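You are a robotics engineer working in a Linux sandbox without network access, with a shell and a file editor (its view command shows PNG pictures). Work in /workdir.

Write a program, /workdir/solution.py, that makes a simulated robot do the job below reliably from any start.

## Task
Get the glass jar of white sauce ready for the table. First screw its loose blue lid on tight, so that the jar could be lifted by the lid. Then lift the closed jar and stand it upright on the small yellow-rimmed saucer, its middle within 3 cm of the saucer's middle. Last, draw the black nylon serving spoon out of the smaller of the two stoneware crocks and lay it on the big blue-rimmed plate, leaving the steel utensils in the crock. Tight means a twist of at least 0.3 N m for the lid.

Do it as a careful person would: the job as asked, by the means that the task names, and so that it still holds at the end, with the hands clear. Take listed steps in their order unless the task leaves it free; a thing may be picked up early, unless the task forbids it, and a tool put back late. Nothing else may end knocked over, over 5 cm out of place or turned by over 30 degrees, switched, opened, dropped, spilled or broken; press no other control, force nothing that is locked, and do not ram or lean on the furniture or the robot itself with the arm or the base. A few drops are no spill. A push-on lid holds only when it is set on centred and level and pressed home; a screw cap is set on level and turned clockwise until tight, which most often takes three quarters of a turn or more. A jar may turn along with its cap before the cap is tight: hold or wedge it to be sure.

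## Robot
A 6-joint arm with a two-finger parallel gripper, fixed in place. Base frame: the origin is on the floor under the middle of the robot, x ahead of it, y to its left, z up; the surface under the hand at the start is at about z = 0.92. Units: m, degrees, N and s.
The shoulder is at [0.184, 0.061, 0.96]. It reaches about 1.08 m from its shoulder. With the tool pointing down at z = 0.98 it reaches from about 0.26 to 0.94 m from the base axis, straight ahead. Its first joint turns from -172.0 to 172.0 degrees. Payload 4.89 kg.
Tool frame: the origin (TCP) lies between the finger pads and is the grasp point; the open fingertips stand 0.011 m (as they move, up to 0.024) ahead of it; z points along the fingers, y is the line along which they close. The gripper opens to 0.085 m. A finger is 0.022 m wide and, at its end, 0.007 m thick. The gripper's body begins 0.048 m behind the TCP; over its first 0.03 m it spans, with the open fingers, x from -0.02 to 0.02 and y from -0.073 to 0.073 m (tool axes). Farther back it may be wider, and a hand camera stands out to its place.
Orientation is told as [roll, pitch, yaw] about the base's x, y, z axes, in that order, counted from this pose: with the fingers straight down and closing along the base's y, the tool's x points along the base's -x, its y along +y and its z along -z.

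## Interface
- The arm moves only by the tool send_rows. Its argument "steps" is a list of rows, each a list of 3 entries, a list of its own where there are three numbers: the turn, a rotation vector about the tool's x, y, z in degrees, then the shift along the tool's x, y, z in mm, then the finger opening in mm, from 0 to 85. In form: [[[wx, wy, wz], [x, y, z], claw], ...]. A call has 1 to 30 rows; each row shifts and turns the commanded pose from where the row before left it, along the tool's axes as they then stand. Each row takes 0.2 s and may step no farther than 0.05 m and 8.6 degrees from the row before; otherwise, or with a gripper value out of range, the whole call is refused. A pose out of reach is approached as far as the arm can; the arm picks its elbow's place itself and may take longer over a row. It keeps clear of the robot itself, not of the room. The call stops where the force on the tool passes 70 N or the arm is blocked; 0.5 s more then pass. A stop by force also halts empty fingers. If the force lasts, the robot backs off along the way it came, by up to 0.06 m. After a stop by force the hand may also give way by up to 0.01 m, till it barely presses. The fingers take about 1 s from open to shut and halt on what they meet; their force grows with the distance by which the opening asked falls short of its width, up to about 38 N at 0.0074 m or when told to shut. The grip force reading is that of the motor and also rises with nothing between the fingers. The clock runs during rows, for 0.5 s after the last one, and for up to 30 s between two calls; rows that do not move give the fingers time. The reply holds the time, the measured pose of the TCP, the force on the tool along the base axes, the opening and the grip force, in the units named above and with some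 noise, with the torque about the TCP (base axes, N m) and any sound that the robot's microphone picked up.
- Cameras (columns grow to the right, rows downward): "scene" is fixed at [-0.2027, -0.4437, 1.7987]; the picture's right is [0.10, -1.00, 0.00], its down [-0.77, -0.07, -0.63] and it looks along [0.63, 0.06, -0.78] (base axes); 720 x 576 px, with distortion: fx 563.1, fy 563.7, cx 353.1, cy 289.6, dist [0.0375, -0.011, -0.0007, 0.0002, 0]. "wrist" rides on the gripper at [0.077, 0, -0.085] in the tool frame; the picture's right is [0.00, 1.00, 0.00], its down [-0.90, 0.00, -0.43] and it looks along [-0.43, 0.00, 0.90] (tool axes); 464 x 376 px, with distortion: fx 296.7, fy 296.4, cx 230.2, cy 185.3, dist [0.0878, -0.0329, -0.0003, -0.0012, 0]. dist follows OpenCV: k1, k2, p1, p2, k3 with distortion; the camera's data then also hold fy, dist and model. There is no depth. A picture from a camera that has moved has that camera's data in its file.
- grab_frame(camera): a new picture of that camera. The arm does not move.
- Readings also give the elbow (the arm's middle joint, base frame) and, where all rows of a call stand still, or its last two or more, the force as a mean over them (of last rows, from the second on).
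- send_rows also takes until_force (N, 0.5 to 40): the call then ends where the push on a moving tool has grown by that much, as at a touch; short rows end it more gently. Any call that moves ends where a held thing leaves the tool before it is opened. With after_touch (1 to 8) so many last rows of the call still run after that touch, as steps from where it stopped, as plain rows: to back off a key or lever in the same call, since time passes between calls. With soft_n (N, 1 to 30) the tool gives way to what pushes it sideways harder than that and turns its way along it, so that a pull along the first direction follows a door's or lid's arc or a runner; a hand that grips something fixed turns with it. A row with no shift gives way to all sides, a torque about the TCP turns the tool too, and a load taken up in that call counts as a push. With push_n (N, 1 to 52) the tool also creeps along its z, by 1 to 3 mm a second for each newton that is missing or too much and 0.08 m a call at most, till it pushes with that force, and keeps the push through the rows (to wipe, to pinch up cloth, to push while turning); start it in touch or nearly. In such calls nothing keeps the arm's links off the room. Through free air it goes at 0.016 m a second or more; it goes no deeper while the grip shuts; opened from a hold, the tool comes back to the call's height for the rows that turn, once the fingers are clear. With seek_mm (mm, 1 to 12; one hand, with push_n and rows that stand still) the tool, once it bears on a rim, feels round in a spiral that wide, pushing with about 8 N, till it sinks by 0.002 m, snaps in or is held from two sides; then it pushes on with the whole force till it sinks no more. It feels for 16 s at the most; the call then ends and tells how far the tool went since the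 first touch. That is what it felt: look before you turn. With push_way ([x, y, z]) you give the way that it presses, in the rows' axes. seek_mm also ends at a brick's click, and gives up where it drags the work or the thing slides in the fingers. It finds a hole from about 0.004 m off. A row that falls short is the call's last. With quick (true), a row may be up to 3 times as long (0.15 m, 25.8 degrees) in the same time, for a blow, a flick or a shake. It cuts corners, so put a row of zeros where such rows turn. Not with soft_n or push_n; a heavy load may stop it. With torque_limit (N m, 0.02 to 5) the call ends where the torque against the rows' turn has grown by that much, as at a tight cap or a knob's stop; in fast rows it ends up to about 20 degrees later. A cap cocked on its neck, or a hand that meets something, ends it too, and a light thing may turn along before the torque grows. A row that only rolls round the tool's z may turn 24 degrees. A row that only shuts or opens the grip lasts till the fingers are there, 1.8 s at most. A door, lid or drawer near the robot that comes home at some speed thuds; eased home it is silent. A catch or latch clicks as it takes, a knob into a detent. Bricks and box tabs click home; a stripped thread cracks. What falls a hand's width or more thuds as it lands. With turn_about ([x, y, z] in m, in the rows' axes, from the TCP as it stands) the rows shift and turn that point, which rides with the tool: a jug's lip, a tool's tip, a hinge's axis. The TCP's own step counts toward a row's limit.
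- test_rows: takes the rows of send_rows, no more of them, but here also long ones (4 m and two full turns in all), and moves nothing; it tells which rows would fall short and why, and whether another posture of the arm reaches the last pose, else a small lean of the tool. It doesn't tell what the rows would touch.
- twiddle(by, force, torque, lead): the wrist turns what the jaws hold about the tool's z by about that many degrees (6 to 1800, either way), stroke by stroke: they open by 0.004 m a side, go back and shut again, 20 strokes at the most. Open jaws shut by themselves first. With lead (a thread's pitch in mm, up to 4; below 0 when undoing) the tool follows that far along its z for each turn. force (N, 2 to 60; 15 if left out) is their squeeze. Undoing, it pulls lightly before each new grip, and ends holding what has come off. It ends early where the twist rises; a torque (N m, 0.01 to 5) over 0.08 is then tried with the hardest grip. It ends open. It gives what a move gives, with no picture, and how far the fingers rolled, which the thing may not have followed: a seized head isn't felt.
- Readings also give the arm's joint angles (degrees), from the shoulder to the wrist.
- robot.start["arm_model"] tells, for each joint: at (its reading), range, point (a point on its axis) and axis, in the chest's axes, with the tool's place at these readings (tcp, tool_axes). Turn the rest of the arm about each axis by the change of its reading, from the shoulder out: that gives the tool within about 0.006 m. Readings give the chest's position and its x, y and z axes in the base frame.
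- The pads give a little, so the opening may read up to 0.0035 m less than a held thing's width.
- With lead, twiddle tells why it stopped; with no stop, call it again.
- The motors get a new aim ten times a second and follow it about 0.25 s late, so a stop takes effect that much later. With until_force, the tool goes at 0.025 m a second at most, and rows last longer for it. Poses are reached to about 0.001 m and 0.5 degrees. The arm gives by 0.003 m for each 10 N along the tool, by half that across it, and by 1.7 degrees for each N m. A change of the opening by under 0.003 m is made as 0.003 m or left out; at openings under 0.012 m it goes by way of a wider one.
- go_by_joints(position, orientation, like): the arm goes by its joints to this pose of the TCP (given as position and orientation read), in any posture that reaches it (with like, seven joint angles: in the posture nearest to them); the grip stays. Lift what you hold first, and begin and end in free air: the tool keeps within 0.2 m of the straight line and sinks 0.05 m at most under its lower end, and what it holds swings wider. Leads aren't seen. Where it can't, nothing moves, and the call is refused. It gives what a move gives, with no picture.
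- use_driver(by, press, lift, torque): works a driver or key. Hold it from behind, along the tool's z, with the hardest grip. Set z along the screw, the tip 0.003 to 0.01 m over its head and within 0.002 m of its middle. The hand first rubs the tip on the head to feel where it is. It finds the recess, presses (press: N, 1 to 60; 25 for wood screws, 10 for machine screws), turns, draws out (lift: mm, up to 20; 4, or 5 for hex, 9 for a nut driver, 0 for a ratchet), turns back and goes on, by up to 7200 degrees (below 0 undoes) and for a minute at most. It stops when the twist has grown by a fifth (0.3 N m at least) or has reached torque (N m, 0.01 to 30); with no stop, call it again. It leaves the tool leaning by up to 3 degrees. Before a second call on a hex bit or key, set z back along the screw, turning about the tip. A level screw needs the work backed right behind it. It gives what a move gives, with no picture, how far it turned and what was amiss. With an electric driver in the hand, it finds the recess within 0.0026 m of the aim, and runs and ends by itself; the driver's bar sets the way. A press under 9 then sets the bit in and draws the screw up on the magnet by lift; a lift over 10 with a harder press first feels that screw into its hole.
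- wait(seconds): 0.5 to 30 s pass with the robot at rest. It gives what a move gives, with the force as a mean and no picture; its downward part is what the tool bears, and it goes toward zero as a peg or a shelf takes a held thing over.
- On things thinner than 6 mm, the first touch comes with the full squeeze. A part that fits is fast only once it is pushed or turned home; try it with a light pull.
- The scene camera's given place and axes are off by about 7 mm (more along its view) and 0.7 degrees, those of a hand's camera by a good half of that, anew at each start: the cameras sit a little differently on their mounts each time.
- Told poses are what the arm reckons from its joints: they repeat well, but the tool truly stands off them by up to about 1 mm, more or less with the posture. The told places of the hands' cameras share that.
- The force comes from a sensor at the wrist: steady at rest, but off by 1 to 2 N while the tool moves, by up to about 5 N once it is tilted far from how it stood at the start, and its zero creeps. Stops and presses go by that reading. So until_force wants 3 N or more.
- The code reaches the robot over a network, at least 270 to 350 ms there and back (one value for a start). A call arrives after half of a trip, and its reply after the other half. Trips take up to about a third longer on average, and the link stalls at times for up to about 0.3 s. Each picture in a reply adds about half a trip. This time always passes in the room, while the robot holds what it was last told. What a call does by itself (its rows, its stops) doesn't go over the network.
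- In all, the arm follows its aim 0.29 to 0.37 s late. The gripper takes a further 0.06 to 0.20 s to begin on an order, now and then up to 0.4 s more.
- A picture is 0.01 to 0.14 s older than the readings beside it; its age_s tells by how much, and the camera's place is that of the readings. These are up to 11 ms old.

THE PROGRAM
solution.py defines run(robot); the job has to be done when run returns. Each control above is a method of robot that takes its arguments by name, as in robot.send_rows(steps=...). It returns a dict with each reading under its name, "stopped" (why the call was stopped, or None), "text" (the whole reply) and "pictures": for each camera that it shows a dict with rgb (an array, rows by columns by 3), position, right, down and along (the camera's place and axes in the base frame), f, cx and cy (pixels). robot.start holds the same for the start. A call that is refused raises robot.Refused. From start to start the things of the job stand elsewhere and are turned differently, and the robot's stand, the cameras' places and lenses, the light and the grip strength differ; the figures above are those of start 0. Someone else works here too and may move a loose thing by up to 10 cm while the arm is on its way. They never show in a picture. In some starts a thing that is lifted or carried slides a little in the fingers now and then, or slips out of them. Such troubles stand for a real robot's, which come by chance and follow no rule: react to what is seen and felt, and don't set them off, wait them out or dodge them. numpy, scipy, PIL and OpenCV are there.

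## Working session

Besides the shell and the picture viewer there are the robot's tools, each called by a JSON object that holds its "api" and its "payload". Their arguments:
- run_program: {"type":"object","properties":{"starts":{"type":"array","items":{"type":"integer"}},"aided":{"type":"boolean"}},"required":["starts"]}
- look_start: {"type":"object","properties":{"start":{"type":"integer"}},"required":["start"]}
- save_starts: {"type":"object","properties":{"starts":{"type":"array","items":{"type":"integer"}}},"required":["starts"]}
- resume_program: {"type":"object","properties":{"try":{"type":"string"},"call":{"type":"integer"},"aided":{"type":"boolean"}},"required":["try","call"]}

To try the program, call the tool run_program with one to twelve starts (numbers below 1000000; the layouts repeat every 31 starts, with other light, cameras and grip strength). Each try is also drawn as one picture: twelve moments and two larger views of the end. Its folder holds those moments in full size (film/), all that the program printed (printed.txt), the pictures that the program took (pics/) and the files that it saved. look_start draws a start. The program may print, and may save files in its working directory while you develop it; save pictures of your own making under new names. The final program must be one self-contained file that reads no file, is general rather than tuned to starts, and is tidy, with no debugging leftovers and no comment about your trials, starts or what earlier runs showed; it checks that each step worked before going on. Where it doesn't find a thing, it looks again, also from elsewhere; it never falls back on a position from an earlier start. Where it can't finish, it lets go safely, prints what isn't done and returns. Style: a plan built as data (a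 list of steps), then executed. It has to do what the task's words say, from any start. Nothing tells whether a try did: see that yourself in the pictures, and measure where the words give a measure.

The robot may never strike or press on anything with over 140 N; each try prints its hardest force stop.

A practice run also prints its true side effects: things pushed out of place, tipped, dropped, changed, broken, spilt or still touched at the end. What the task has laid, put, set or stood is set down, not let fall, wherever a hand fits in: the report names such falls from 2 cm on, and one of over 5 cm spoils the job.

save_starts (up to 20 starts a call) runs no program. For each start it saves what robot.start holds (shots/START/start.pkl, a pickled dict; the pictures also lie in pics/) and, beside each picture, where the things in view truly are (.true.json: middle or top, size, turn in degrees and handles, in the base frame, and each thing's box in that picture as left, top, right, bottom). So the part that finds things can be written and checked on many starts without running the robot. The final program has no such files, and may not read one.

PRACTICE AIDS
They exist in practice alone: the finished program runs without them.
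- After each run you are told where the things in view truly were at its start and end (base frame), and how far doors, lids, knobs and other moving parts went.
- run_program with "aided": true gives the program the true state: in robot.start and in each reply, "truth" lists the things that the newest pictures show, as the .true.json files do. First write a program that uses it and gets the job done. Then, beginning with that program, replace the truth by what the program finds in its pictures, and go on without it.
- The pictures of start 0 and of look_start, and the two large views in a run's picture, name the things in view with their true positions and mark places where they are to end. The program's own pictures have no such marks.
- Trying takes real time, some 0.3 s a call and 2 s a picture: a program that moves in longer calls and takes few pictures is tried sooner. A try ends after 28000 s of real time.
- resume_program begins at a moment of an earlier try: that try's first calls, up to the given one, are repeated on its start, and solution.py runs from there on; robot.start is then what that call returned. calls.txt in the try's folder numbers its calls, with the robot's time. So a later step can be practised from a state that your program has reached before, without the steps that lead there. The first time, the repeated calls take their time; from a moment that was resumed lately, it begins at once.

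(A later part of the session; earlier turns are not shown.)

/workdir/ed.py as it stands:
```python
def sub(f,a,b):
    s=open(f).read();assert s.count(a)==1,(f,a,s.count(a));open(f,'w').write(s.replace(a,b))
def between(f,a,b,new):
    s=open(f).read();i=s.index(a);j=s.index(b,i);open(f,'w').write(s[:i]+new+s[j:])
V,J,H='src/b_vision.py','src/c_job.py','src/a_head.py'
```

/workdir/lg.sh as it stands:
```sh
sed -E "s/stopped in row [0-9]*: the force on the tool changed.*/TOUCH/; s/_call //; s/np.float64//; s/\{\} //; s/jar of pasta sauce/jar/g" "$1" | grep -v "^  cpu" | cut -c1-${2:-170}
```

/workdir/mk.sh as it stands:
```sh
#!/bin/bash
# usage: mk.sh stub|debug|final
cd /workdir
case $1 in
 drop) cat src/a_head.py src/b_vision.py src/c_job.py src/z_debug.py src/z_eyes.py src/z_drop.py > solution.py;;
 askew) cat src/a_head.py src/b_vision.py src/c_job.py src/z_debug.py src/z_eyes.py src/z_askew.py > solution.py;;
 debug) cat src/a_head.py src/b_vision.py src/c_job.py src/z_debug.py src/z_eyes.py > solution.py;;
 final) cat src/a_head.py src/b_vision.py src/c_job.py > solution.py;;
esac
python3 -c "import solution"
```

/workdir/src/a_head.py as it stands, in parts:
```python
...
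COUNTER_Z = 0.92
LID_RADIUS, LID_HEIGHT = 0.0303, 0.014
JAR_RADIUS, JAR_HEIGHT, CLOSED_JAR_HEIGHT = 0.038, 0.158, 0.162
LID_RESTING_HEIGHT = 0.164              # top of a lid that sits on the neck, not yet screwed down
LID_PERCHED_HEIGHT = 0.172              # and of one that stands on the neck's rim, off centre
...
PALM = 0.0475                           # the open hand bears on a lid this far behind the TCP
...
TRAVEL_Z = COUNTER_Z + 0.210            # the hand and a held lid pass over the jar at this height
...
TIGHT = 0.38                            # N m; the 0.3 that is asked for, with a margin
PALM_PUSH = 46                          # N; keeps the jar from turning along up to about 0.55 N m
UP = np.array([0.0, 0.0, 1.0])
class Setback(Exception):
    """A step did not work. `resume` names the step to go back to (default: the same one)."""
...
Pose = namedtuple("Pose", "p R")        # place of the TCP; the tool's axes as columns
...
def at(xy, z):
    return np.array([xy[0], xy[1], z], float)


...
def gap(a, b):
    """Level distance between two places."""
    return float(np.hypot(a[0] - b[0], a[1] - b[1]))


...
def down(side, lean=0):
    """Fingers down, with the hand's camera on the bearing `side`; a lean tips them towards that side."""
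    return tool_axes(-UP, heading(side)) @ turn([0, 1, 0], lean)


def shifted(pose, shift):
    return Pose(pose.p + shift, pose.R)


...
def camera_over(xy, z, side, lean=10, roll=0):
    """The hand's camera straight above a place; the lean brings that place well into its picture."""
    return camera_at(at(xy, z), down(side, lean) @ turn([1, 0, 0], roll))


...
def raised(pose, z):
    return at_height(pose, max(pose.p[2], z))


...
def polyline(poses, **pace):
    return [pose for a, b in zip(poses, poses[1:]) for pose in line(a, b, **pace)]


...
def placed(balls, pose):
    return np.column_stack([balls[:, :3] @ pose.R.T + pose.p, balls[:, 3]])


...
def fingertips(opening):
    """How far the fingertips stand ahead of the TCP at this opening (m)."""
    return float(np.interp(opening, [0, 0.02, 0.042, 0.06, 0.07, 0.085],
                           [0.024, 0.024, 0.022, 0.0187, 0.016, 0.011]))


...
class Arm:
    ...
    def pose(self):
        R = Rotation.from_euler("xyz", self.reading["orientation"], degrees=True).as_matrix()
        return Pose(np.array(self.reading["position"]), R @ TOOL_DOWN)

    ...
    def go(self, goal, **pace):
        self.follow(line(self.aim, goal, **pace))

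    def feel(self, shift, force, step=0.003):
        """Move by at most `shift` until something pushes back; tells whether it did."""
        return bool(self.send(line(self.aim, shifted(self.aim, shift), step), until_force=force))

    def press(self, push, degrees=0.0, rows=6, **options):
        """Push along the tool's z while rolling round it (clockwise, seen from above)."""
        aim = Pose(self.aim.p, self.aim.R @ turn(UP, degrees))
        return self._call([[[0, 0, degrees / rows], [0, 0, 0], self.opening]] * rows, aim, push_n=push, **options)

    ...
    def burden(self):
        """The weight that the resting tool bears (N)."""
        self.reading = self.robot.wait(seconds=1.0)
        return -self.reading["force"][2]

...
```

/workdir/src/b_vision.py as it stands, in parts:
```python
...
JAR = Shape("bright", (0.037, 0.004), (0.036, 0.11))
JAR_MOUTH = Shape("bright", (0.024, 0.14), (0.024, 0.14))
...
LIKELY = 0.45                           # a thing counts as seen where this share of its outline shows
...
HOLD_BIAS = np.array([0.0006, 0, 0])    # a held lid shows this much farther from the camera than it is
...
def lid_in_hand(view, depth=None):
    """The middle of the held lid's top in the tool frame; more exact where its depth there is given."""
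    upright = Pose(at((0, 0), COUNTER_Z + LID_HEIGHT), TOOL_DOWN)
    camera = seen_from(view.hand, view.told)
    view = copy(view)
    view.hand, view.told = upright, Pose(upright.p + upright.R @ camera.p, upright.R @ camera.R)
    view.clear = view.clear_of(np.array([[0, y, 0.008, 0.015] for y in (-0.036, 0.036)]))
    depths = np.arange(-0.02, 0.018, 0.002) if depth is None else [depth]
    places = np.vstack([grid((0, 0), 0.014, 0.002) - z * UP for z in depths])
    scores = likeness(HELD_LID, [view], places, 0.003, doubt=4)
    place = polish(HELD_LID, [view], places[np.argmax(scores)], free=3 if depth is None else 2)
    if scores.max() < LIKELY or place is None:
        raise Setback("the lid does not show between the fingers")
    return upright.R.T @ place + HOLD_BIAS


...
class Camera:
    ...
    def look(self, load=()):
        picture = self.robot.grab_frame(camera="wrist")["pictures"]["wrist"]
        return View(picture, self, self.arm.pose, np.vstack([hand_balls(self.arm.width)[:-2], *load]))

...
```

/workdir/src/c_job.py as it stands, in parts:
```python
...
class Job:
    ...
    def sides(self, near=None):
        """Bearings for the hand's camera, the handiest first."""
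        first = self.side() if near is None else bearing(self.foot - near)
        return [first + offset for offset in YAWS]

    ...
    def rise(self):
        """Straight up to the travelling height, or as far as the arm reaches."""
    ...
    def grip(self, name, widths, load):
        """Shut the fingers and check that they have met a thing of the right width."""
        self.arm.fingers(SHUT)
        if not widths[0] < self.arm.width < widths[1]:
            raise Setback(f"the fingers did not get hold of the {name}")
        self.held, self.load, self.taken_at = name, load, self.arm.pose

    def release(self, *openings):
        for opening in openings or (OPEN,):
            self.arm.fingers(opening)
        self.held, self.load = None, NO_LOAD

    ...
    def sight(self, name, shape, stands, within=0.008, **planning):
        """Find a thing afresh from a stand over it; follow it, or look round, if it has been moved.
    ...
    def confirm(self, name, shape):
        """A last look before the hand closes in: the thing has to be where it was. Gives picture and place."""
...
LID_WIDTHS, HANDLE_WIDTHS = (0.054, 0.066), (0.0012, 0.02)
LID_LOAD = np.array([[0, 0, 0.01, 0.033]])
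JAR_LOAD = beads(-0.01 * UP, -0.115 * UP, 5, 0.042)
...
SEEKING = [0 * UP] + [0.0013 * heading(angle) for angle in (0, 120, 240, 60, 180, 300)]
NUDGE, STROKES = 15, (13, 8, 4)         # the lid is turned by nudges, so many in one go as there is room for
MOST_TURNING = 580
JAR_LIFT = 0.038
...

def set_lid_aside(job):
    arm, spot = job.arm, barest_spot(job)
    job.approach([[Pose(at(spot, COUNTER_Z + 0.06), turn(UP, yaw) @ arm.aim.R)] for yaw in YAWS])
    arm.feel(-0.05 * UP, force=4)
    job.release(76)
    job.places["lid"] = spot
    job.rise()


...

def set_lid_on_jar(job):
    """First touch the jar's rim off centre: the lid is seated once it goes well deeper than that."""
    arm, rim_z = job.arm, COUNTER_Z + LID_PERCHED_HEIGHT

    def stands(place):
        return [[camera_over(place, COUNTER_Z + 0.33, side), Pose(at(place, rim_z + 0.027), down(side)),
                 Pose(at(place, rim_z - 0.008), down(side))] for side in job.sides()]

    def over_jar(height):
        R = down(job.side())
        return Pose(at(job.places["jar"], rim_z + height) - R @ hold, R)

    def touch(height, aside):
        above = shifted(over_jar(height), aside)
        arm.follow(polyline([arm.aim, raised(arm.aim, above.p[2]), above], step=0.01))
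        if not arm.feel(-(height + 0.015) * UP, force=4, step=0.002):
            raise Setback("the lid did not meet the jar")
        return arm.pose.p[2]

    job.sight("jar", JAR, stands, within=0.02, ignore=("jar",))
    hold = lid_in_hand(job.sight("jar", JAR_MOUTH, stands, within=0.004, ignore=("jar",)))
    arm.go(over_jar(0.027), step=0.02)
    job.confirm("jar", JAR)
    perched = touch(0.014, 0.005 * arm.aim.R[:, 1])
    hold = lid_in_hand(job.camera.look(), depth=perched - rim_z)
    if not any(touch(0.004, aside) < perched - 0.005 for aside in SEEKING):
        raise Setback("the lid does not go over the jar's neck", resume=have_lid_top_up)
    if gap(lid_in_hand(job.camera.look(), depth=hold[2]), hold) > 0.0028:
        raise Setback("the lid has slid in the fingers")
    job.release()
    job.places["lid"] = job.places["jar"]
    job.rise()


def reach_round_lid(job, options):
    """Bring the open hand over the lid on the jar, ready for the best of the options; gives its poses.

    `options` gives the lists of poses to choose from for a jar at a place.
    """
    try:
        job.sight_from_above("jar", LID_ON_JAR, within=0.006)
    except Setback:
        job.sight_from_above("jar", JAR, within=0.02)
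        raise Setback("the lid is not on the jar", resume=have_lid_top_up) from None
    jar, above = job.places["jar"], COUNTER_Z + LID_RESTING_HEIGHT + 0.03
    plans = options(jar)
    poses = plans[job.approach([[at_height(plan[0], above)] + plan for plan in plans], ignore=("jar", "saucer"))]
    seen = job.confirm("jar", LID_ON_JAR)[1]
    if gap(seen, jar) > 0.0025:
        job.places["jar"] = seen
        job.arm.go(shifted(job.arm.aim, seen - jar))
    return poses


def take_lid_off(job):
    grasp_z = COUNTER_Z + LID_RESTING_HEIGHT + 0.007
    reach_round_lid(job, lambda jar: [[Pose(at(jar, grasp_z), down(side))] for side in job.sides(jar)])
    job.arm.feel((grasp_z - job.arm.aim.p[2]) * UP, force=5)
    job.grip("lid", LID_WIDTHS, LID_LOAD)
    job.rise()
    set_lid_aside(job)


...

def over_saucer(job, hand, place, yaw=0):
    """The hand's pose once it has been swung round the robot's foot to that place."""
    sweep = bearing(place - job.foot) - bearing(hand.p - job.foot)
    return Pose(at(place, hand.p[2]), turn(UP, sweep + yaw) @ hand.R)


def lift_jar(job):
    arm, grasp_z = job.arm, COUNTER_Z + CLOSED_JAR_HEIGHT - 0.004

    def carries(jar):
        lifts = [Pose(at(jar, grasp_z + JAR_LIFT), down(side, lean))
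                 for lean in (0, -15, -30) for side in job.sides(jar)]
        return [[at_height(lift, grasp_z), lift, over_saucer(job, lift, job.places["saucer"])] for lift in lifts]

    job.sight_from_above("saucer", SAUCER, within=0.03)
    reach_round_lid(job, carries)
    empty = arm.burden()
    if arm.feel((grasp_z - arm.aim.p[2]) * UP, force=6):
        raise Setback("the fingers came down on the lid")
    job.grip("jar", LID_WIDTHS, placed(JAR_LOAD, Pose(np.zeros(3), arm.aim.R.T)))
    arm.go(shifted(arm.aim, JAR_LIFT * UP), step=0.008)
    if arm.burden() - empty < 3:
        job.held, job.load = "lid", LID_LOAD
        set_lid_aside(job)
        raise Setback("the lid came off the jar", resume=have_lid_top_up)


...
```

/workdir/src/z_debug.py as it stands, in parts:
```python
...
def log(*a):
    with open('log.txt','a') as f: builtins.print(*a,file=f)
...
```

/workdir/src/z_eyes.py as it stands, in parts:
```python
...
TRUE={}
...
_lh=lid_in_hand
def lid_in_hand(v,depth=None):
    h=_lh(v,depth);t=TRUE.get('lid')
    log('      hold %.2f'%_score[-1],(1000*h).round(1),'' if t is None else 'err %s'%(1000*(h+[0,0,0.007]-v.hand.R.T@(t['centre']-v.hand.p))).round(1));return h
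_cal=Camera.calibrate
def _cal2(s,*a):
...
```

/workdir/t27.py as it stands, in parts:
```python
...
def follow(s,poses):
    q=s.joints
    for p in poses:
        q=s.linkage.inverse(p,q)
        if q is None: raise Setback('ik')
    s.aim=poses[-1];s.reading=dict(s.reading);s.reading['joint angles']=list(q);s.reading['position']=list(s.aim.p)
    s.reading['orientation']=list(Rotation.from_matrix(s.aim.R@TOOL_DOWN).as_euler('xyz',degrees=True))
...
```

```bash
cd /workdir && for d in runs/028_* runs/029_* runs/030_* runs/031_* runs/027_*; do echo "== $d"; ./lg.sh $d/log.txt 200 | sed -n '/STEP set the lid on/,/STEP screw/p' | grep -E "hold|TOUCH" | head -8 | sed -E 's/Tz.*TOUCH/T/' | cut -c1-130; done | head -190
```

```text
== runs/028_start64
      hold 0.65 [ 0.7 -0.6  4.1] err [ 0.1 -0.6 -1.9]
      hold 0.78 [-0.5 -0.5  7.7] err [-0.9 -0.7  0.7]
    {'until_force': 4} 11 t 112.2 p [0.4011, -0.5429, 1.098] F [-0.1, 0.1, -0.1] T
    {'until_force': 4} 11 t 115.3 p [0.4022, -0.5435, 1.0987] F [-0.5, 0.1, 0.5] T
    {'until_force': 4} 11 t 118.9 p [0.4017, -0.542, 1.0909] F [1.0, 0.7, 0.4] T
    {'until_force': 4} 11 t 123.5 p [0.3961, -0.5353, 1.0986] F [-0.4, -0.4, 0.2] T
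      hold 0.85 [-0.7 -0.7  3.7] err [-0.5 -0.7  1.1]
      hold 0.85 [-1.  -0.7  3.6] err [-0.6 -0.6  1.5]
== runs/028_start72
      hold 0.80 [0.2 1.1 6.3] err [-1.5  1.1  0. ]
      hold 0.83 [-0.4  1.2  7. ] err [-1.2  1.1  1. ]
    {'until_force': 4} 11 t 102.0 p [0.4439, -0.5733, 1.0912] F [0.0, 1.3, -0.4] T
    {'until_force': 4} 11 t 106.9 p [0.454, -0.5713, 1.0989] F [-0.2, 0.0, 0.1] T
== runs/028_start73
      hold 0.85 [-0.4  0.8  7.7] err [ 0.4  1.6 -0.4]
      hold 0.85 [-1.1  0.8  8. ] err [0.  1.  0.7]
    {'until_force': 4} 11 t 98.4 p [0.4874, -0.4495, 1.092] F [-0.3, -0.4, 0.5] T
    {'until_force': 4} 11 t 103.0 p [0.4802, -0.442, 1.0995] F [0.4, 0.2, 0.8] T
== runs/028_start74
      hold 0.80 [ 0.2 -0.   7. ] err [ 0.5  0.1 -0.3]
      hold 0.84 [0.3 0.7 3.6] err [-0.1  1.  -0.2]
    {'until_force': 4} 11 t 97.1 p [0.2934, -0.3808, 1.0883] F [0.1, 1.4, 0.3] T
    {'until_force': 4} 11 t 101.5 p [0.2866, -0.3784, 1.097] F [0.7, 0.2, 1.0] T
      hold 0.81 [ 4.5  1.  -4.2] err [ 2.4  1.1 -7.2]
      hold 0.83 [ 5.4  0.6 -6.5] err [ 4.   0.6 -9. ]
    {'until_force': 4} 11 t 159.3 p [0.2946, -0.385, 1.0997] F [0.4, -0.5, -0.2] T
    {'until_force': 4} 11 t 162.2 p [0.2968, -0.3848, 1.0986] F [-0.3, -1.0, 0.1] T
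== runs/028_start75
      hold 0.78 [0.2 1.3 6.4] err [-0.2  1.3  0.1]
      hold 0.80 [-0.2  1.   7. ] err [-0.9  1.   0.1]
    {'until_force': 4} 11 t 135.7 p [0.4618, -0.5376, 1.0911] F [2.2, 0.8, 0.8] T
    {'until_force': 4} 11 t 140.2 p [0.4719, -0.5369, 1.0989] F [0.7, 0.1, 0.6] T
== runs/028_start76
      hold 0.73 [2.6 0.  1.7] err [ 3.1 -0.3 -4.6]
      hold 0.79 [1.  0.1 5.7] err [ 0.7  0.3 -0.1]
    {'until_force': 4} 11 t 103.2 p [0.3815, -0.5908, 1.0979] F [0.2, -0.6, 0.7] T
    {'until_force': 4} 11 t 106.5 p [0.3834, -0.5906, 1.0981] F [0.2, -0.3, 1.1] T
    {'until_force': 4} 11 t 109.7 p [0.3816, -0.5894, 1.0977] F [0.2, -0.2, 0.6] T
    {'until_force': 4} 11 t 113.1 p [0.3817, -0.5915, 1.098] F [0.3, -0.4, 0.9] T
    {'until_force': 4} 11 t 116.5 p [0.3827, -0.5893, 1.0978] F [0.2, -0.5, 0.4] T
    {'until_force': 4} 11 t 119.8 p [0.3808, -0.5906, 1.0981] F [0.5, -0.8, 0.8] T
== runs/029_start64
      hold 0.67 [ 1.6 -0.8  4. ] err [ 1.2 -0.9 -3.3]
    {'until_force': 4} 15 t 115.6 p [0.4062, -0.5429, 1.0994] F [-0.3, -0.3, 0.9] T
      hold 0.75 [ 0.5 -0.6  7.4] err [ 0.5 -0.4 -0. ]
    {'until_force': 4} 10 t 120.0 p [0.4012, -0.5433, 1.0918] F [-0.3, 0.5, -0.1] T
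      hold 0.78 [ 1.  -0.4  7.4] err [ 0.6 -0.3  0.6]
    {'until_force': 4} 11 t 125.1 p [0.4061, -0.5339, 1.0993] F [0.1, -0.4, 0.5] T
      hold 0.82 [-0.7 -0.9  2.7] err [-0.9 -0.3  0.2]
    {'until_force': 4} 15 t 289.6 p [0.4062, -0.5395, 1.0964] F [0.0, -0.4, 1.1] T
== runs/029_start72
      hold 0.80 [0.7 0.8 6.4] err [-1.7  0.6 -0.5]
    {'until_force': 4} 15 t 103.7 p [0.4488, -0.5738, 1.0986] F [0.2, 0.8, 0.1] T
      hold 0.82 [0.5 1.3 6.6] err [-1.3  0.9 -0. ]
    {'until_force': 4} 10 t 108.2 p [0.4445, -0.5736, 1.0913] F [0.3, 0.4, -0.3] T
      hold 0.83 [0.6 1.2 6.6] err [-1.1  1.6 -0.7]
    {'until_force': 4} 11 t 113.7 p [0.4528, -0.5769, 1.0989] F [0.5, 0.4, -0.2] T
== runs/029_start75
      hold 0.79 [-0.   1.2  7. ] err [-0.9  0.9 -0.2]
    {'until_force': 4} 15 t 103.9 p [0.4664, -0.5397, 1.0989] F [0.5, -0.2, 1.4] T
      hold 0.79 [0.8 1.2 6.9] err [-0.8  1.9 -0. ]
    {'until_force': 4} 10 t 108.2 p [0.4618, -0.5397, 1.0912] F [0.9, -0.1, 0.9] T
      hold 0.78 [0.9 1.4 6.9] err [-0.8  1.5 -0.3]
    {'until_force': 4} 11 t 113.3 p [0.4541, -0.5412, 1.0987] F [0.9, -0.8, 0.4] T
== runs/029_start76
      hold 0.71 [ 2.2 -0.1  1.5] err [ 3.6 -0.9 -4.9]
    {'until_force': 4} 15 t 105.0 p [0.3878, -0.591, 1.0988] F [0.4, -0.3, 0.6] T
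      hold 0.76 [-0.  -0.7  6.8] err [ 1.  -0.8  0. ]
    {'until_force': 4} 10 t 109.3 p [0.3828, -0.5891, 1.0913] F [-0.5, 0.4, 0.3] T
      hold 0.78 [ 0.7 -0.2  6.8] err [ 1.7 -0.3  0.5]
    {'until_force': 4} 11 t 114.4 p [0.3778, -0.5933, 1.0987] F [0.4, -0.6, 0.5] T
      hold 0.73 [ 2.3 -0.9  2.3] err [ 2.8 -0.6 -5.5]
    {'until_force': 4} 15 t 304.4 p [0.3889, -0.5914, 1.0995] F [0.5, -0.7, 0.6] T
== runs/029_start77
      hold 0.86 [0.  0.2 7.8] err [-1.3  0.4  0. ]
    {'until_force': 4} 15 t 103.0 p [0.4445, -0.3879, 1.0994] F [0.4, 0.3, 0.9] T
      hold 0.85 [0.8 0.5 7.4] err [-0.2  0.6 -0. ]
    {'until_force': 4} 10 t 107.3 p [0.44, -0.3892, 1.0921] F [-0.7, 0.3, 0.2] T
      hold 0.85 [0.5 0.7 7.4] err [-0.9  1.1  0.3]
    {'until_force': 4} 11 t 112.5 p [0.4389, -0.3789, 1.0992] F [0.3, 0.2, 0.7] T
== runs/030_start72
      hold 0.79 [1.  0.6 6.4] err [-1.6  0.9 -0. ]
    {'until_force': 4} 15 t 103.8 p [0.4495, -0.5738, 1.0992] F [0.5, 0.6, 0.4] T
      hold 0.83 [0.1 0.8 7.2] err [-1.8  1.1  0. ]
    {'until_force': 4} 10 t 108.4 p [0.4438, -0.5742, 1.0916] F [-0.1, -0.1, 0.1] T
      hold 0.83 [0.5 0.7 7.2] err [-1.8  1.3 -0.4]
    {'until_force': 4} 11 t 114.1 p [0.4411, -0.5764, 1.0991] F [-0.1, 0.2, -0.1] T
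== runs/030_start75
      hold 0.81 [0.5 1.6 7.4] err [-1.   1.5 -0.3]
    {'until_force': 4} 15 t 103.7 p [0.4665, -0.5404, 1.0994] F [1.0, 0.0, 1.3] T
      hold 0.77 [1.2 0.8 7.4] err [-1.2  0.8 -0. ]
    {'until_force': 4} 10 t 108.0 p [0.463, -0.5385, 1.0917] F [1.7, -0.6, 0.5] T
      hold 0.78 [0.8 1.  7.4] err [-0.7  1.3  0.7]
    {'until_force': 4} 11 t 113.0 p [0.4577, -0.5462, 1.0991] F [0.8, -0.5, 0.5] T
== runs/030_start77
      hold 0.85 [0.4 0.5 3.7] err [-1.1  1.2  0.4]
    {'until_force': 4} 15 t 103.6 p [0.4448, -0.3881, 1.097] F [0.6, 0.4, 1.4] T
      hold 0.85 [-0.4  0.3  5. ] err [-1.7  0.5  1. ]
    {'until_force': 4} 10 t 108.1 p [0.4402, -0.3885, 1.0884] F [0.3, -0.3, 1.0] T
      hold 0.85 [-0.4  1.3  5. ] err [-1.3  2.2  0.6]
    {'until_force': 4} 11 t 112.9 p [0.439, -0.3949, 1.0969] F [0.3, 0.2, 0.9] T
      hold 0.67 [-2.9 -2.7 18.3] err [-9.8 -2.2 16. ]
    {'until_force': 4} 15 t 161.9 p [0.4441, -0.3804, 1.1021] F [0.8, 0.4, 0.6] T
== runs/030_start78
== runs/031_start72
      hold 0.80 [0.2 0.7 6.9] err [-1.3  0.6 -0.6]
    {'until_force': 4} 15 t 104.8 p [0.4491, -0.5736, 1.0989] F [0.2, 0.3, 0.8] T
      hold 0.83 [0.3 0.6 6.9] err [-1.3  0.6 -0. ]
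    {'until_force': 4} 10 t 109.5 p [0.4452, -0.5741, 1.0917] F [1.4, -0.5, 0.2] T
      hold 0.84 [0.4 0.6 6.9] err [-0.7  0.7  0.2]
    {'until_force': 4} 11 t 115.0 p [0.4401, -0.5728, 1.099] F [0.6, -0.1, -0.1] T
      hold 0.81 [0.2 0.6 6.9] err [-1.5  0.8 -0.4]
    {'until_force': 4} 15 t 319.3 p [0.4494, -0.5736, 1.0992] F [1.2, -0.5, 0.3] T
== runs/031_start75
      hold 0.79 [0.2 1.2 7.1] err [-0.9  1.3  0. ]
    {'until_force': 4} 15 t 107.2 p [0.4671, -0.5397, 1.0995] F [0.8, 0.0, 1.1] T
      hold 0.78 [0.2 0.7 7.5] err [-0.5  0.9  0. ]
    {'until_force': 4} 10 t 111.7 p [0.4633, -0.5388, 1.0917] F [1.5, -0.4, 0.9] T
      hold 0.77 [0.2 1.  7.5] err [-0.6  1.4  0.8]
    {'until_force': 4} 11 t 116.5 p [0.4628, -0.5359, 1.0992] F [0.7, -0.4, 1.1] T
      hold 0.80 [0.8 1.2 7.2] err [-0.6  1.7  0. ]
    {'until_force': 4} 15 t 220.9 p [0.4677, -0.541, 1.0991] F [0.6, -0.7, 0.9] T
== runs/031_start77
      hold 0.85 [0.5 0.5 7.7] err [-0.6  1.1  0. ]
    {'until_force': 4} 15 t 105.2 p [0.4453, -0.3879, 1.0995] F [0.5, 0.5, 0.5] T
      hold 0.86 [0.8 0.7 7.5] err [-0.5  1.5 -0. ]
    {'until_force': 4} 10 t 109.5 p [0.4391, -0.3888, 1.0922] F [-0.6, 1.0, 0.3] T
      hold 0.86 [1.5 0.7 7.5] err [0.3 1.4 0.3]
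    {'until_force': 4} 11 t 114.6 p [0.44, -0.3861, 1.0996] F [0.3, 0.1, 0.8] T
== runs/031_start79
      hold 0.84 [ 1.2 -0.9  7.8] err [-0.5 -0.3  0.6]
    {'until_force': 4} 15 t 99.2 p [0.2743, -0.4612, 1.0994] F [-0.5, -0.1, 1.3] T
      hold 0.85 [ 1.3 -0.7  7.4] err [-0.4 -0.3 -0. ]
    {'until_force': 4} 10 t 103.6 p [0.2709, -0.4638, 1.0919] F [-0.6, 1.1, 1.1] T
      hold 0.86 [ 1.9 -0.8  7.4] err [-0.1 -1.   0.5]
    {'until_force': 4} 11 t 108.7 p [0.2747, -0.4664, 1.0997] F [-0.3, 0.1, 0.8] T
      hold 0.85 [-0.1 -1.   7.4] err [-0.4 -0.6  0.5]
    {'until_force': 4} 15 t 387.8 p [0.273, -0.4594, 1.0994] F [-0.6, 0.4, 1.8] T
== runs/031_start80
      hold 0.81 [-0.  -1.1  1.9] err [-2.  -0.5 -0. ]
    {'until_force': 4} 15 t 168.0 p [0.3692, -0.5429, 1.0973] F [0.0, 0.1, 1.0] T
      hold 0.74 [-0.3 -0.7 -3.8] err [-2.1 -0.7  0.5]
    {'until_force': 4} 15 t 185.8 p [0.3699, -0.542, 1.0972] F [0.0, 0.1, 0.8] T
      hold 0.74 [-0.5 -0.6 -4.2] err [-2.3 -0.1  0.1]
    {'until_force': 4} 15 t 203.5 p [0.3691, -0.5423, 1.0971] F [0.0, 0.3, 1.6] T
      hold 0.75 [-0.3 -0.8 -4. ] err [-2.2 -0.3 -0.4]
    {'until_force': 4} 15 t 221.6 p [0.3697, -0.5419, 1.0973] F [0.0, 0.3, 1.1] T
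== runs/031_start81
      hold 0.85 [ 0.8 -1.1  6.8] err [ 0.1 -1.6 -0.2]
    {'until_force': 4} 15 t 111.0 p [0.3122, -0.4015, 1.0991] F [-0.3, -0.2, 0.2] T
      hold 0.85 [ 0.5 -1.   7.1] err [ 0.  -1.1 -0. ]
    {'until_force': 4} 10 t 115.5 p [0.3078, -0.4035, 1.0917] F [-0.8, 0.5, -0.7] T
      hold 0.85 [ 0.3 -0.7  7.1] err [ 0.9 -0.5  0.4]
    {'until_force': 4} 11 t 120.6 p [0.304, -0.4009, 1.0994] F [-0.1, -0.1, 0.0] T
      hold 0.81 [ 0.7 -0.7  6.7] err [-0.  -0.5  0.2]
    {'until_force': 4} 15 t 215.3 p [0.313, -0.4047, 1.0989] F [-0.2, -0.3, -0.8] T
== runs/027_start31
      hold 0.85 [-0.   1.1  7.3] err [-0.5  0.9 -0. ]
      hold 0.85 [-0.2  0.6  0.9] err [-0.3  0.1  0.7]
    {'until_force': 4} 11 t 107.9 p [0.4515, -0.5636, 1.0852] F [-0.3, -0.4, 1.2] T
== runs/027_start32
      hold 0.86 [ 0.2 -0.9  7.6] err [ 0.9 -0.6 -0.5]
      hold 0.86 [ 0.2 -1.   8.3] err [ 1.  -1.   0.1]
    {'until_force': 4} 11 t 105.7 p [0.4876, -0.4449, 1.0922] F [-0.9, 0.6, 0.7] T
== runs/027_start35
      hold 0.83 [-0.3  0.2  7.4] err [-1.8 -1.   0.2]
      hold 0.85 [-0.3 -0.4  7.7] err [-1.5 -0.9  0.7]
    {'until_force': 4} 11 t 113.1 p [0.3704, -0.6271, 1.0917] F [-0.5, 1.0, 0.8] T
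== runs/027_start40
      hold 0.85 [-0.7  1.1  7.6] err [-0.5  1.5  0.5]
      hold 0.85 [-0.6  1.4  8.5] err [-0.3  1.7  0.9]
    {'until_force': 4} 11 t 108.0 p [0.5081, -0.3919, 1.092] F [-0.3, -0.2, -0.7] T
== runs/027_start64
      hold 0.70 [ 1.6 -1.1  4.2] err [ 1.2 -0.5 -3.1]
      hold 0.77 [ 0.1 -0.8  6.4] err [-0.2 -0.8 -0.6]
    {'until_force': 4} 11 t 110.8 p [0.4017, -0.5439, 1.0993] F [-0.4, -0.5, 0.8] T
    {'until_force': 4} 11 t 113.6 p [0.4025, -0.5442, 1.0993] F [-0.1, -0.1, 0.3] T
    {'until_force': 4} 11 t 117.0 p [0.4008, -0.5424, 1.0918] F [-0.8, 0.6, 0.0] T
    {'until_force': 4} 11 t 119.8 p [0.4014, -0.546, 1.0992] F [-0.1, -0.4, -0.2] T
    {'until_force': 4} 11 t 122.5 p [0.4017, -0.543, 1.0991] F [-0.3, -0.3, 0.8] T
    {'until_force': 4} 11 t 125.4 p [0.4006, -0.5434, 1.099] F [-0.2, -0.1, 0.1] T
== runs/027_start65
      hold 0.80 [-0.5 -0.5  8. ] err [ 0.7 -1.   0.1]
      hold 0.81 [-0.5 -1.   7.8] err [ 0.7 -0.8 -0.1]
    {'until_force': 4} 11 t 118.5 p [0.3324, -0.4649, 1.0922] F [0.6, -0.9, 0.7] T
== runs/027_start66
      hold 0.81 [-0.1 -0.4  7.8] err [-0.1 -0.9  0.7]
      hold 0.85 [-0.6 -1.   8. ] err [-1.1 -1.1  0.7]
    {'until_force': 4} 11 t 133.2 p [0.3708, -0.6274, 1.0916] F [0.7, -1.1, 0.6] T
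```

```bash
cd /workdir && for d in runs/02[0-9]_* runs/03*; do ./lg.sh $d/log.txt 200 2>/dev/null| awk -v d=$d '/^STEP/{s=($0~/screw/)} /FORCED/{f=1} s&&/until_force.: 5/{match($0,/p \[[^]]*\]/); split(substr($0,RSTART+3,RLENGTH-4),a,", "); printf "%s%s ", a[3], f?"*":""; f=0} END{print d}'; done | awk 'NF>1' | sort | awk '{printf "%s | ", $0} NR%3==0{print ""}' | sed 's/runs\///g'
```

```text
1.0354* 1.0331 029_start64 | 1.0357* 1.0336 028_start64 | 1.036 1.0347 027_start64 | 
1.036* 1.0337 031_start72 | 1.0361 1.034 022_start35 | 1.0361 1.0355 027_start32 | 
1.0362 1.0343 022_start33 | 1.0363 1.034 022_start38 | 1.0363 1.034 027_start35 | 
1.0363 1.0341 022_start42 | 1.0363 1.0344 022_start36 | 1.0364 1.0345 027_start69 | 
1.0365 1.0343 021_start1 | 1.0365 1.0343 022_start37 | 1.0365 1.0343 027_start66 | 
1.0366 1.0342 022_start39 | 1.0366 1.0345 027_start65 | 1.0366 1.0353 1.0355 1.0343 1.0332 1.0334 027_start31 | 
1.0366* 1.0345 029_start76 | 1.0367 1.0349 027_start71 | 1.0368 1.0344 022_start40 | 
1.0368 1.0348 027_start40 | 1.0369 1.0346 027_start68 | 1.0369 1.0358 027_start70 | 
1.037 1.0337 023_start32 | 1.037 1.0342 021_start0 | 1.037 1.0347 022_start34 | 
1.037 1.0351 021_start5 | 1.037 1.0367 027_start67 | 1.0388 1.0359 022_start41 | 
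1.0388 022_start31 | 1.0394* 1.046 1.091 1.0561 031_start77 | 1.0446* 1.0912 1.0369 1.0343 031_start79 | 
1.0447* 1.0904 1.037 1.0349 031_start81 | 1.0448* 1.0896 030_start72 | 1.0465* 1.0914 1.0365 1.0339 028_start74 | 
1.0479* 1.0911 1.0365 1.0342 031_start75 | 1.0483* 1.0904 030_start77 | 
```

```bash
cd /workdir && ./lg.sh runs/031_start77/log.txt 190 | sed -n '/FORCED/,$p' | grep -v "look\|approach" | head -60; grep -h "push_n" runs/027_*/log.txt | grep -i "stop" | head
```

```text
FORCED ASKEW 0.0032503318482188705 -33.826478730803586
    1 t 116.2 p [0.44, -0.3861, 1.0996] F [0.4, 0.2, 0.2] Tz 0.02 w 0.0851 0.1 j7 6.6
    3 t 117.8 p [0.4396, -0.3858, 1.1299] F [0.4, 0.3, -0.3] Tz 0.0 w 0.0851 0.0 j7 6.6
STEP screw the lid tight
    4 t 119.9 p [0.4642, -0.444, 1.1625] F [0.3, 0.2, -0.4] Tz 0.01 w 0.0851 0.0 j7 5.4
     moved lid [0.438, -0.388, 1.078] [0.443, -0.387, 1.08] 146.0 0
      locate LID_ON_JAR 0.80 [ 0.4439 -0.3868] err [0.9 0.2]
    8 t 123.5 p [0.444, -0.3866, 1.1141] F [0.3, 0.1, 0.7] Tz 0.01 w 0.0851 0.0 j7 -34.3
      locate LID_ON_JAR 0.81 [ 0.4471 -0.3891] err [ 4.1 -2.1]
    1 t 125.2 p [0.4462, -0.389, 1.114] F [0.1, 0.5, 0.1] Tz 0.02 w 0.0851 0.0 j7 -34.1
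    {'until_force': 5} 30 t 131.7 p [0.4466, -0.3887, 1.0394] F [0.5, 0.1, 0.1] Tz 0.01 w 0.0851 0.1 j7 -34.1 TOUCH
    {'push_n': 46} 6 t 133.6 p [0.4477, -0.3894, 1.0391] F [-0.3, 2.5, 4.3] Tz 0.03 w 0.0851 0.1 j7 -33.9 stops so far: 1, the hardest at 70 N stopped in row 6: the force on the tool passed 
    {'push_n': 46} 3 t 135.1 p [0.4484, -0.3905, 1.039] F [0.1, 0.9, 1.9] Tz 0.02 w 0.0851 0.1 j7 -25.5 stops so far: 2, the hardest at 70 N stopped in row 3: the force on the tool passed it
    {'push_n': 46} 3 t 136.7 p [0.4496, -0.3918, 1.0389] F [-1.7, -0.1, 36.0] Tz 0.14 w 0.0864 1.7 j7 -10.3 stops so far: 2, the hardest at 70 N
    {'push_n': 46} 3 t 138.4 p [0.4495, -0.3935, 1.0396] F [-2.1, 0.9, 5.1] Tz -0.02 w 0.0857 0.6 j7 2.7 stops so far: 3, the hardest at 70 N stopped in row 3: the force on the tool passed i
    {'push_n': 46} 3 t 140.1 p [0.4502, -0.3944, 1.0393] F [-1.2, 1.0, 3.0] Tz 0.01 w 0.0851 0.1 j7 14.0 stops so far: 4, the hardest at 70 N stopped in row 3: the force on the tool passed i
    {'push_n': 46} 3 t 141.6 p [0.4511, -0.3954, 1.0388] F [1.1, 4.1, 40.0] Tz -0.45 w 0.0864 1.4 j7 29.0 stops so far: 4, the hardest at 70 N
    {'push_n': 46} 3 t 144.1 p [0.4526, -0.3976, 1.0399] F [-1.0, 1.2, 3.1] Tz -0.01 w 0.0851 0.2 j7 43.7 stops so far: 5, the hardest at 70 N stopped in row 3: the force on the tool passed 
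    {'push_n': 46} 3 t 145.7 p [0.4524, -0.3987, 1.0401] F [-1.2, 1.6, 2.8] Tz 0.01 w 0.0851 0.4 j7 55.2 stops so far: 6, the hardest at 70 N stopped in row 3: the force on the tool passed i
    {'push_n': 46} 3 t 147.4 p [0.4536, -0.4002, 1.039] F [-0.3, -2.5, 38.1] Tz 0.07 w 0.086 0.9 j7 70.1 stops so far: 6, the hardest at 70 N
    {'push_n': 46} 3 t 148.3 p [0.4542, -0.4007, 1.0398] F [-0.1, 0.9, 2.1] Tz 0.02 w 0.0851 0.1 j7 70.4 stops so far: 7, the hardest at 70 N stopped in row 1: the force on the tool passed i
    {'push_n': 46} 3 t 149.9 p [0.4558, -0.4018, 1.039] F [3.9, -0.8, 38.1] Tz -0.28 w 0.086 1.5 j7 85.5 stops so far: 7, the hardest at 70 N
    {'push_n': 46} 3 t 151.5 p [0.4544, -0.403, 1.0388] F [-2.6, -3.4, 43.4] Tz -0.05 w 0.0864 2.5 j7 99.9 stops so far: 7, the hardest at 70 N
    {'push_n': 46} 3 t 154.2 p [0.4567, -0.4059, 1.0399] F [-0.3, -1.6, 8.7] Tz 0.08 w 0.0857 0.6 j7 114.2 stops so far: 8, the hardest at 70 N stopped in row 3: the force on the tool passed
    {'push_n': 46} 3 t 155.9 p [0.4572, -0.4067, 1.0401] F [-1.9, 0.7, 3.1] Tz 0.05 w 0.0851 0.2 j7 125.6 stops so far: 9, the hardest at 70 N stopped in row 3: the force on the tool passed 
    {'push_n': 2} 6 t 158.0 p [0.4572, -0.4068, 1.0401] F [0.2, -0.5, 2.6] Tz 0.03 w 0.0851 0.0 j7 125.6 stops so far: 9, the hardest at 70 N
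    6 t 160.2 p [0.4569, -0.4063, 1.1294] F [0.7, 0.3, -0.2] Tz 0.0 w 0.0851 0.1 j7 125.6 stops so far: 9, the hardest at 70 N
    5 t 162.5 p [0.3867, -0.3835, 1.1624] F [0.6, 0.1, -0.6] Tz 0.01 w 0.0851 0.0 j7 115.9 stops so far: 9, the hardest at 70 N
     moved jar [0.437, -0.387, 0.999] [0.468, -0.403, 0.999] 93.0 0
     moved lid [0.443, -0.387, 1.08] [0.464, -0.407, 1.081] 10.0 0
      locate LID_ON_JAR 0.80 [ 0.466  -0.4073] err [ 2.  -0.3]
    3 t 165.0 p [0.4057, -0.4012, 1.1624] F [-0.1, 0.4, -0.1] Tz 0.0 w 0.0851 0.1 j7 117.3 stops so far: 9, the hardest at 70 N
      locate LID_ON_JAR 0.80 [ 0.4649 -0.4083] err [ 0.9 -1.3]
    22 t 171.5 p [0.4646, -0.4079, 1.1136] F [-0.2, 0.1, 0.1] Tz 0.01 w 0.0851 0.1 j7 -33.2 stops so far: 9, the hardest at 70 N
      locate LID_ON_JAR 0.81 [ 0.4677 -0.4099] err [ 3.7 -2.9]
    1 t 173.3 p [0.4675, -0.4093, 1.1139] F [0.0, 0.5, 0.0] Tz 0.01 w 0.0851 0.0 j7 -32.9 stops so far: 9, the hardest at 70 N
    {'until_force': 5} 30 t 179.3 p [0.4682, -0.4087, 1.046] F [0.4, 1.2, -0.3] Tz 0.02 w 0.0851 0.2 j7 -32.9 stops so far: 9, the hardest at 70 N TOUCH
    6 t 181.4 p [0.4675, -0.4093, 1.1303] F [0.0, 0.7, -0.3] Tz 0.0 w 0.0851 0.0 j7 -32.9 stops so far: 9, the hardest at 70 N
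    6 t 184.5 p [0.5279, -0.4166, 1.1635] F [-0.1, 0.3, 0.2] Tz 0.01 w 0.0851 0.0 j7 -45.3 stops so far: 9, the hardest at 70 N
     moved poppy mug [0.613, -0.662, 1.473] [0.718, -0.556, 1.473] -133.0 69
      locate LID_ON_JAR 0.80 [ 0.4653 -0.408 ] err [ 1.3 -1. ]
    8 t 188.0 p [0.4641, -0.4087, 1.1143] F [0.6, 0.3, 0.2] Tz 0.03 w 0.0851 0.1 j7 -13.4 stops so far: 9, the hardest at 70 N
      locate LID_ON_JAR 0.81 [ 0.4666 -0.4106] err [ 2.6 -3.6]
    1 t 189.8 p [0.4661, -0.4113, 1.1145] F [0.5, 0.4, -0.1] Tz 0.01 w 0.0851 0.1 j7 -13.4 stops so far: 9, the hardest at 70 N
    {'until_force': 5} 8 t 192.3 p [0.4663, -0.4111, 1.091] F [0.3, 0.5, 0.2] Tz 0.02 w 0.0851 0.0 j7 -13.4 stops so far: 9, the hardest at 70 N
    1 t 198.3 p [0.4656, -0.4115, 1.0912] F [0.4, 1.1, -1.3] Tz 0.0 w 0.0625 33.7 j7 -13.5 stops so far: 9, the hardest at 70 N
    3 t 199.9 p [0.4658, -0.4112, 1.1278] F [-0.5, 1.0, -6.9] Tz 0.0 w 0.0625 34.1 j7 -13.5 stops so far: 9, the hardest at 70 N
    24 t 206.6 p [0.2837, -0.4934, 1.0509] F [1.3, 1.7, 5.7] Tz -0.02 w 0.0743 31.9 j7 -35.8 stops so far: 10, the hardest at 70 N stopped in row 24: the force on the tool passed its limit a
SETBACK Setback('the arm did not get where it was sent (stopped in row 24: the force on the tool passed its limit at 70 N (the readings are from after the stop); the commanded pose is now th
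    1 t 207.7 p [0.2838, -0.4938, 1.0542] F [1.8, 1.8, 15.4] Tz -0.01 w 0.0713 28.9 j7 -35.8 stops so far: 10, the hardest at 70 N
    {'until_force': 5} 30 t 209.3 p [0.2833, -0.4945, 1.0561] F [0.3, -0.8, 3.8] Tz 0.01 w 0.07 24.4 j7 -35.8 stops so far: 10, the hardest at 70 N TOUCH
    1 t 211.7 p [0.283, -0.495, 1.0574] F [0.4, 0.6, 0.2] Tz 0.02 w 0.0851 0.1 j7 -35.8 stops so far: 10, the hardest at 70 N
    1 t 212.9 p [0.283, -0.495, 1.0574] F [0.2, 0.2, 0.0] Tz 0.01 w 0.0851 0.0 j7 -35.8 stops so far: 10, the hardest at 70 N
    5 t 214.9 p [0.2835, -0.4924, 1.1284] F [-0.1, 0.2, -0.7] Tz 0.01 w 0.0851 0.0 j7 -35.2 stops so far: 10, the hardest at 70 N
STEP screw the lid tight
    9 t 219.0 p [0.5277, -0.4162, 1.1635] F [0.2, 0.3, -0.2] Tz 0.02 w 0.0851 0.1 j7 -45.4 stops so far: 10, the hardest at 70 N
     moved jar [0.468, -0.403, 0.999] [0.277, -0.492, 0.999] 90.0 0
     moved lid [0.464, -0.407, 1.081] [0.273, -0.496, 1.081] 6.0 0
      locate LID_ON_JAR 0.15 None 
    18 t 225.9 p [0.5461, -0.4157, 1.1631] F [-0.1, 0.3, 0.2] Tz 0.04 w 0.0851 0.0 j7 -124.9 stops so far: 10, the hardest at 70 N
    _call {'push_n': 2} 6 t 179.9 p [0.3143, -0.4917, 1.0338] F [0.2, -1.3, 0.7] Tz 0.02 w 0.0855 0.8 j7 70.5 stopped in row 5: the held thing left the tool; the commanded pose is now the measured one
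```

```bash
cd /workdir && cp -r src src_bak3 && cat > /tmp/e1.py <<'EOF'
from ed import *
between(J,'def set_lid_on_jar(job):','def reach_round_lid','''def set_lid_on_jar(job):
    """First touch the jar's rim off centre: the lid is seated once it goes well deeper than that."""
    arm, rim_z = job.arm, COUNTER_Z + LID_PERCHED_HEIGHT

    def stands(place):
        return [[camera_over(place, COUNTER_Z + 0.33, side), Pose(at(place, rim_z + 0.027), down(side)),
                 Pose(at(place, rim_z - 0.008), down(side))] for side in job.sides()]

    def held_at(view, depth=None):
        found = lid_in_hand(view, depth)
        if found is None:
            raise Setback("the lid does not show between the fingers", resume=have_lid_top_up)
        return found

    def over_jar(height):
        R = down(job.side())
        return Pose(at(job.places["jar"] - R @ hold, rim_z + height), R)

    def touch(height, aside):
        arm.follow(polyline([arm.aim, raised(arm.aim, rim_z + height), shifted(over_jar(height), aside)], step=0.01))
        if not arm.feel((hold[2] - 0.015 - height) * UP, force=4, step=0.002):
            raise Setback("the lid did not meet the jar")
        return arm.pose.p[2] - rim_z

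    job.sight("jar", JAR, stands, within=0.02, ignore=("jar",))
    hold = held_at(job.sight("jar", JAR_MOUTH, stands, within=0.004, ignore=("jar",)))
    arm.go(over_jar(0.034), step=0.02)
    job.confirm("jar", JAR)
    met = touch(0.022, 0.005 * arm.aim.R[:, 1])
    # The touch tells how deep the lid is held, unless it is held so high that a fingertip met the rim.
    by_fingertip = met < fingertips(2 * LID_RADIUS) - LID_HEIGHT + 0.0015
    hold = held_at(job.camera.look(), depth=None if by_fingertip else met)
    if not any(touch(met + 0.004, aside) < min(met, hold[2]) - 0.005 for aside in SEEKING):
        raise Setback("the lid does not go over the jar's neck", resume=have_lid_top_up)
    if gap(held_at(job.camera.look(), depth=hold[2]), hold) > 0.0028:
        raise Setback("the lid has slid in the fingers")
    job.release()
    job.places["lid"] = job.places["jar"]
    job.rise()


''')
between(J,'def take_lid_off(job):','def over_saucer','''def lift_by_lid(job, grasp_z):
    """Grip the lid on the jar and lift it; the weight tells whether the jar has come along."""
    arm = job.arm
    empty = arm.burden()
    if arm.feel((grasp_z - arm.aim.p[2]) * UP, force=6):
        raise Setback("the fingers came down on the lid")
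    job.grip("jar", LID_WIDTHS, placed(JAR_LOAD, Pose(np.zeros(3), arm.aim.R.T)))
    arm.go(shifted(arm.aim, JAR_LIFT * UP), step=0.008)
    if arm.burden() - empty < 3:
        job.held, job.load = "lid", LID_LOAD
    return job.held == "jar"


def take_lid_off(job):
    grasp_z = COUNTER_Z + LID_RESTING_HEIGHT + 0.007
    reach_round_lid(job, lambda jar: [[Pose(at(jar, grasp_z), down(side))] for side in job.sides(jar)])
    if lift_by_lid(job, grasp_z):
        raise Setback("the lid is stuck askew on the jar")
    set_lid_aside(job)


def screw_lid_tight(job):
    """Bear on the lid with the palm, which pins the jar to the counter, and turn until it is tight."""
    arm, turned = job.arm, 0
    palm_z = COUNTER_Z + CLOSED_JAR_HEIGHT - PALM

    def strokes(jar):
        plans = [[Pose(at(jar, palm_z), down(side - nudge * NUDGE)) for nudge in range(nudges + 1)]
                 for nudges in STROKES for side in job.sides(jar)]
        return [plan + [raised(plan[-1], TRAVEL_Z)] for plan in plans]

    while turned < MOST_TURNING:
        nudges = len(reach_round_lid(job, strokes)) - 2
        if not arm.feel((palm_z - 0.008 - arm.aim.p[2]) * UP, force=5) or arm.pose.p[2] > palm_z + 0.02:
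            raise Setback("the palm did not come to lie on the lid")
        rest, twists = arm.twist, [0.0]
        askew = arm.pose.p[2] > palm_z + 0.006 or arm.press(PALM_PUSH)
        while not askew and len(twists) <= nudges and min(twists[-2:]) < TIGHT:
            askew = arm.press(PALM_PUSH, NUDGE, rows=3)
            twists.append(arm.twist - rest)
        arm.press(2)
        job.rise()
        if askew:
            take_lid_off(job)
            raise Setback("the lid sat askew", resume=have_lid_top_up)
        if min(twists[-2:]) >= TIGHT:
            return
        turned += nudges * NUDGE
    raise Setback(f"the lid takes no more than {max(twists):.2f} N m")


''')
between(J,'    empty = arm.burden()\n    if arm.feel((grasp_z - arm.aim.p[2]) * UP, force=6):\n        raise Setback("the fingers came down on the lid")\n    job.grip("jar", LID_WIDTHS, placed(JAR_LOAD, Pose(np.zeros(3), arm.aim.R.T)))\n    arm.go(shifted(arm.aim, JAR_LIFT * UP), step=0.008)\n    if arm.burden() - empty < 3:\n        job.held, job.load = "lid", LID_LOAD\n        set_lid_aside','        set_lid_aside(job)\n        raise Setback("the lid came off','    if not lift_by_lid(job, grasp_z):\n')
sub(V,'''    if scores.max() < LIKELY or place is None:
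        raise Setback("the lid does not show between the fingers")
    return upright.R.T @ place + HOLD_BIAS''','''    return None if scores.max() < LIKELY or place is None else upright.R.T @ place + HOLD_BIAS''')
sub(V,'''"""The middle of the held lid's top in the tool frame; more exact where its depth there is given."""''','''"""The middle of the held lid's top in the tool frame, or None; more exact where its depth there is given."""''')
sub('src/z_eyes.py',"    h=_lh(v,depth);t=TRUE.get('lid')\n","    h=_lh(v,depth);t=TRUE.get('lid')\n    if h is None: log('      hold none');return h\n")
EOF
PYTHONPATH=. python3 /tmp/e1.py && sed -n '/^def lift_jar/,/^def stand_jar/p' src/c_job.py && ./mk.sh debug && cat rep.py
```

```text
def lift_jar(job):
    arm, grasp_z = job.arm, COUNTER_Z + CLOSED_JAR_HEIGHT - 0.004

    def carries(jar):
        lifts = [Pose(at(jar, grasp_z + JAR_LIFT), down(side, lean))
                 for lean in (0, -15, -30) for side in job.sides(jar)]
        return [[at_height(lift, grasp_z), lift, over_saucer(job, lift, job.places["saucer"])] for lift in lifts]

    job.sight_from_above("saucer", SAUCER, within=0.03)
    reach_round_lid(job, carries)
    if not lift_by_lid(job, grasp_z):
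        set_lid_aside(job)
        raise Setback("the lid came off the jar", resume=have_lid_top_up)


def stand_jar_on_saucer(job):
import sys,re,glob
for d in sorted(glob.glob('runs/%s_*'%sys.argv[1]),key=lambda d:int(d.split('start')[1])):
    t=open(d+'/log.txt').read();o=[]
    o.append('find '+'/'.join(m for m in re.findall(r'find_thing \w+ ([\d.]+)',t))+' cr '+re.search(r'crocks (\[.*?\])',t).group(1))
    o.append('hold '+' '.join(re.sub(r'\s+',' ',m) for m in re.findall(r'hold [\d.]+ (\[.*?\])',t)))
    s=t[t.find('STEP set the lid'):]
    o.append('touch '+' '.join(re.findall(r"until_force': 4\}.*?p \[.*?, .*?, (.*?)\]",s))+(' SEEK%d'%s.count('seek_mm') if 'seek_mm' in s else ''))
    tz=re.findall(r"push_n': 46\} 3 .*?Tz (\S+)",t);o.append('nudges %d %s'%(len(tz),tz[-3:]))
    o.append('spoon w '+' '.join(re.findall(r' w (0.00\d+) 3\d',t[t.find('STEP take hold'):])[:1]))
    print(d[5:],' | '.join(o))
    for l in t.split('\n'):
        if 'SETBACK' in l or ' None' in l: print('      ',l.strip()[:150])
```

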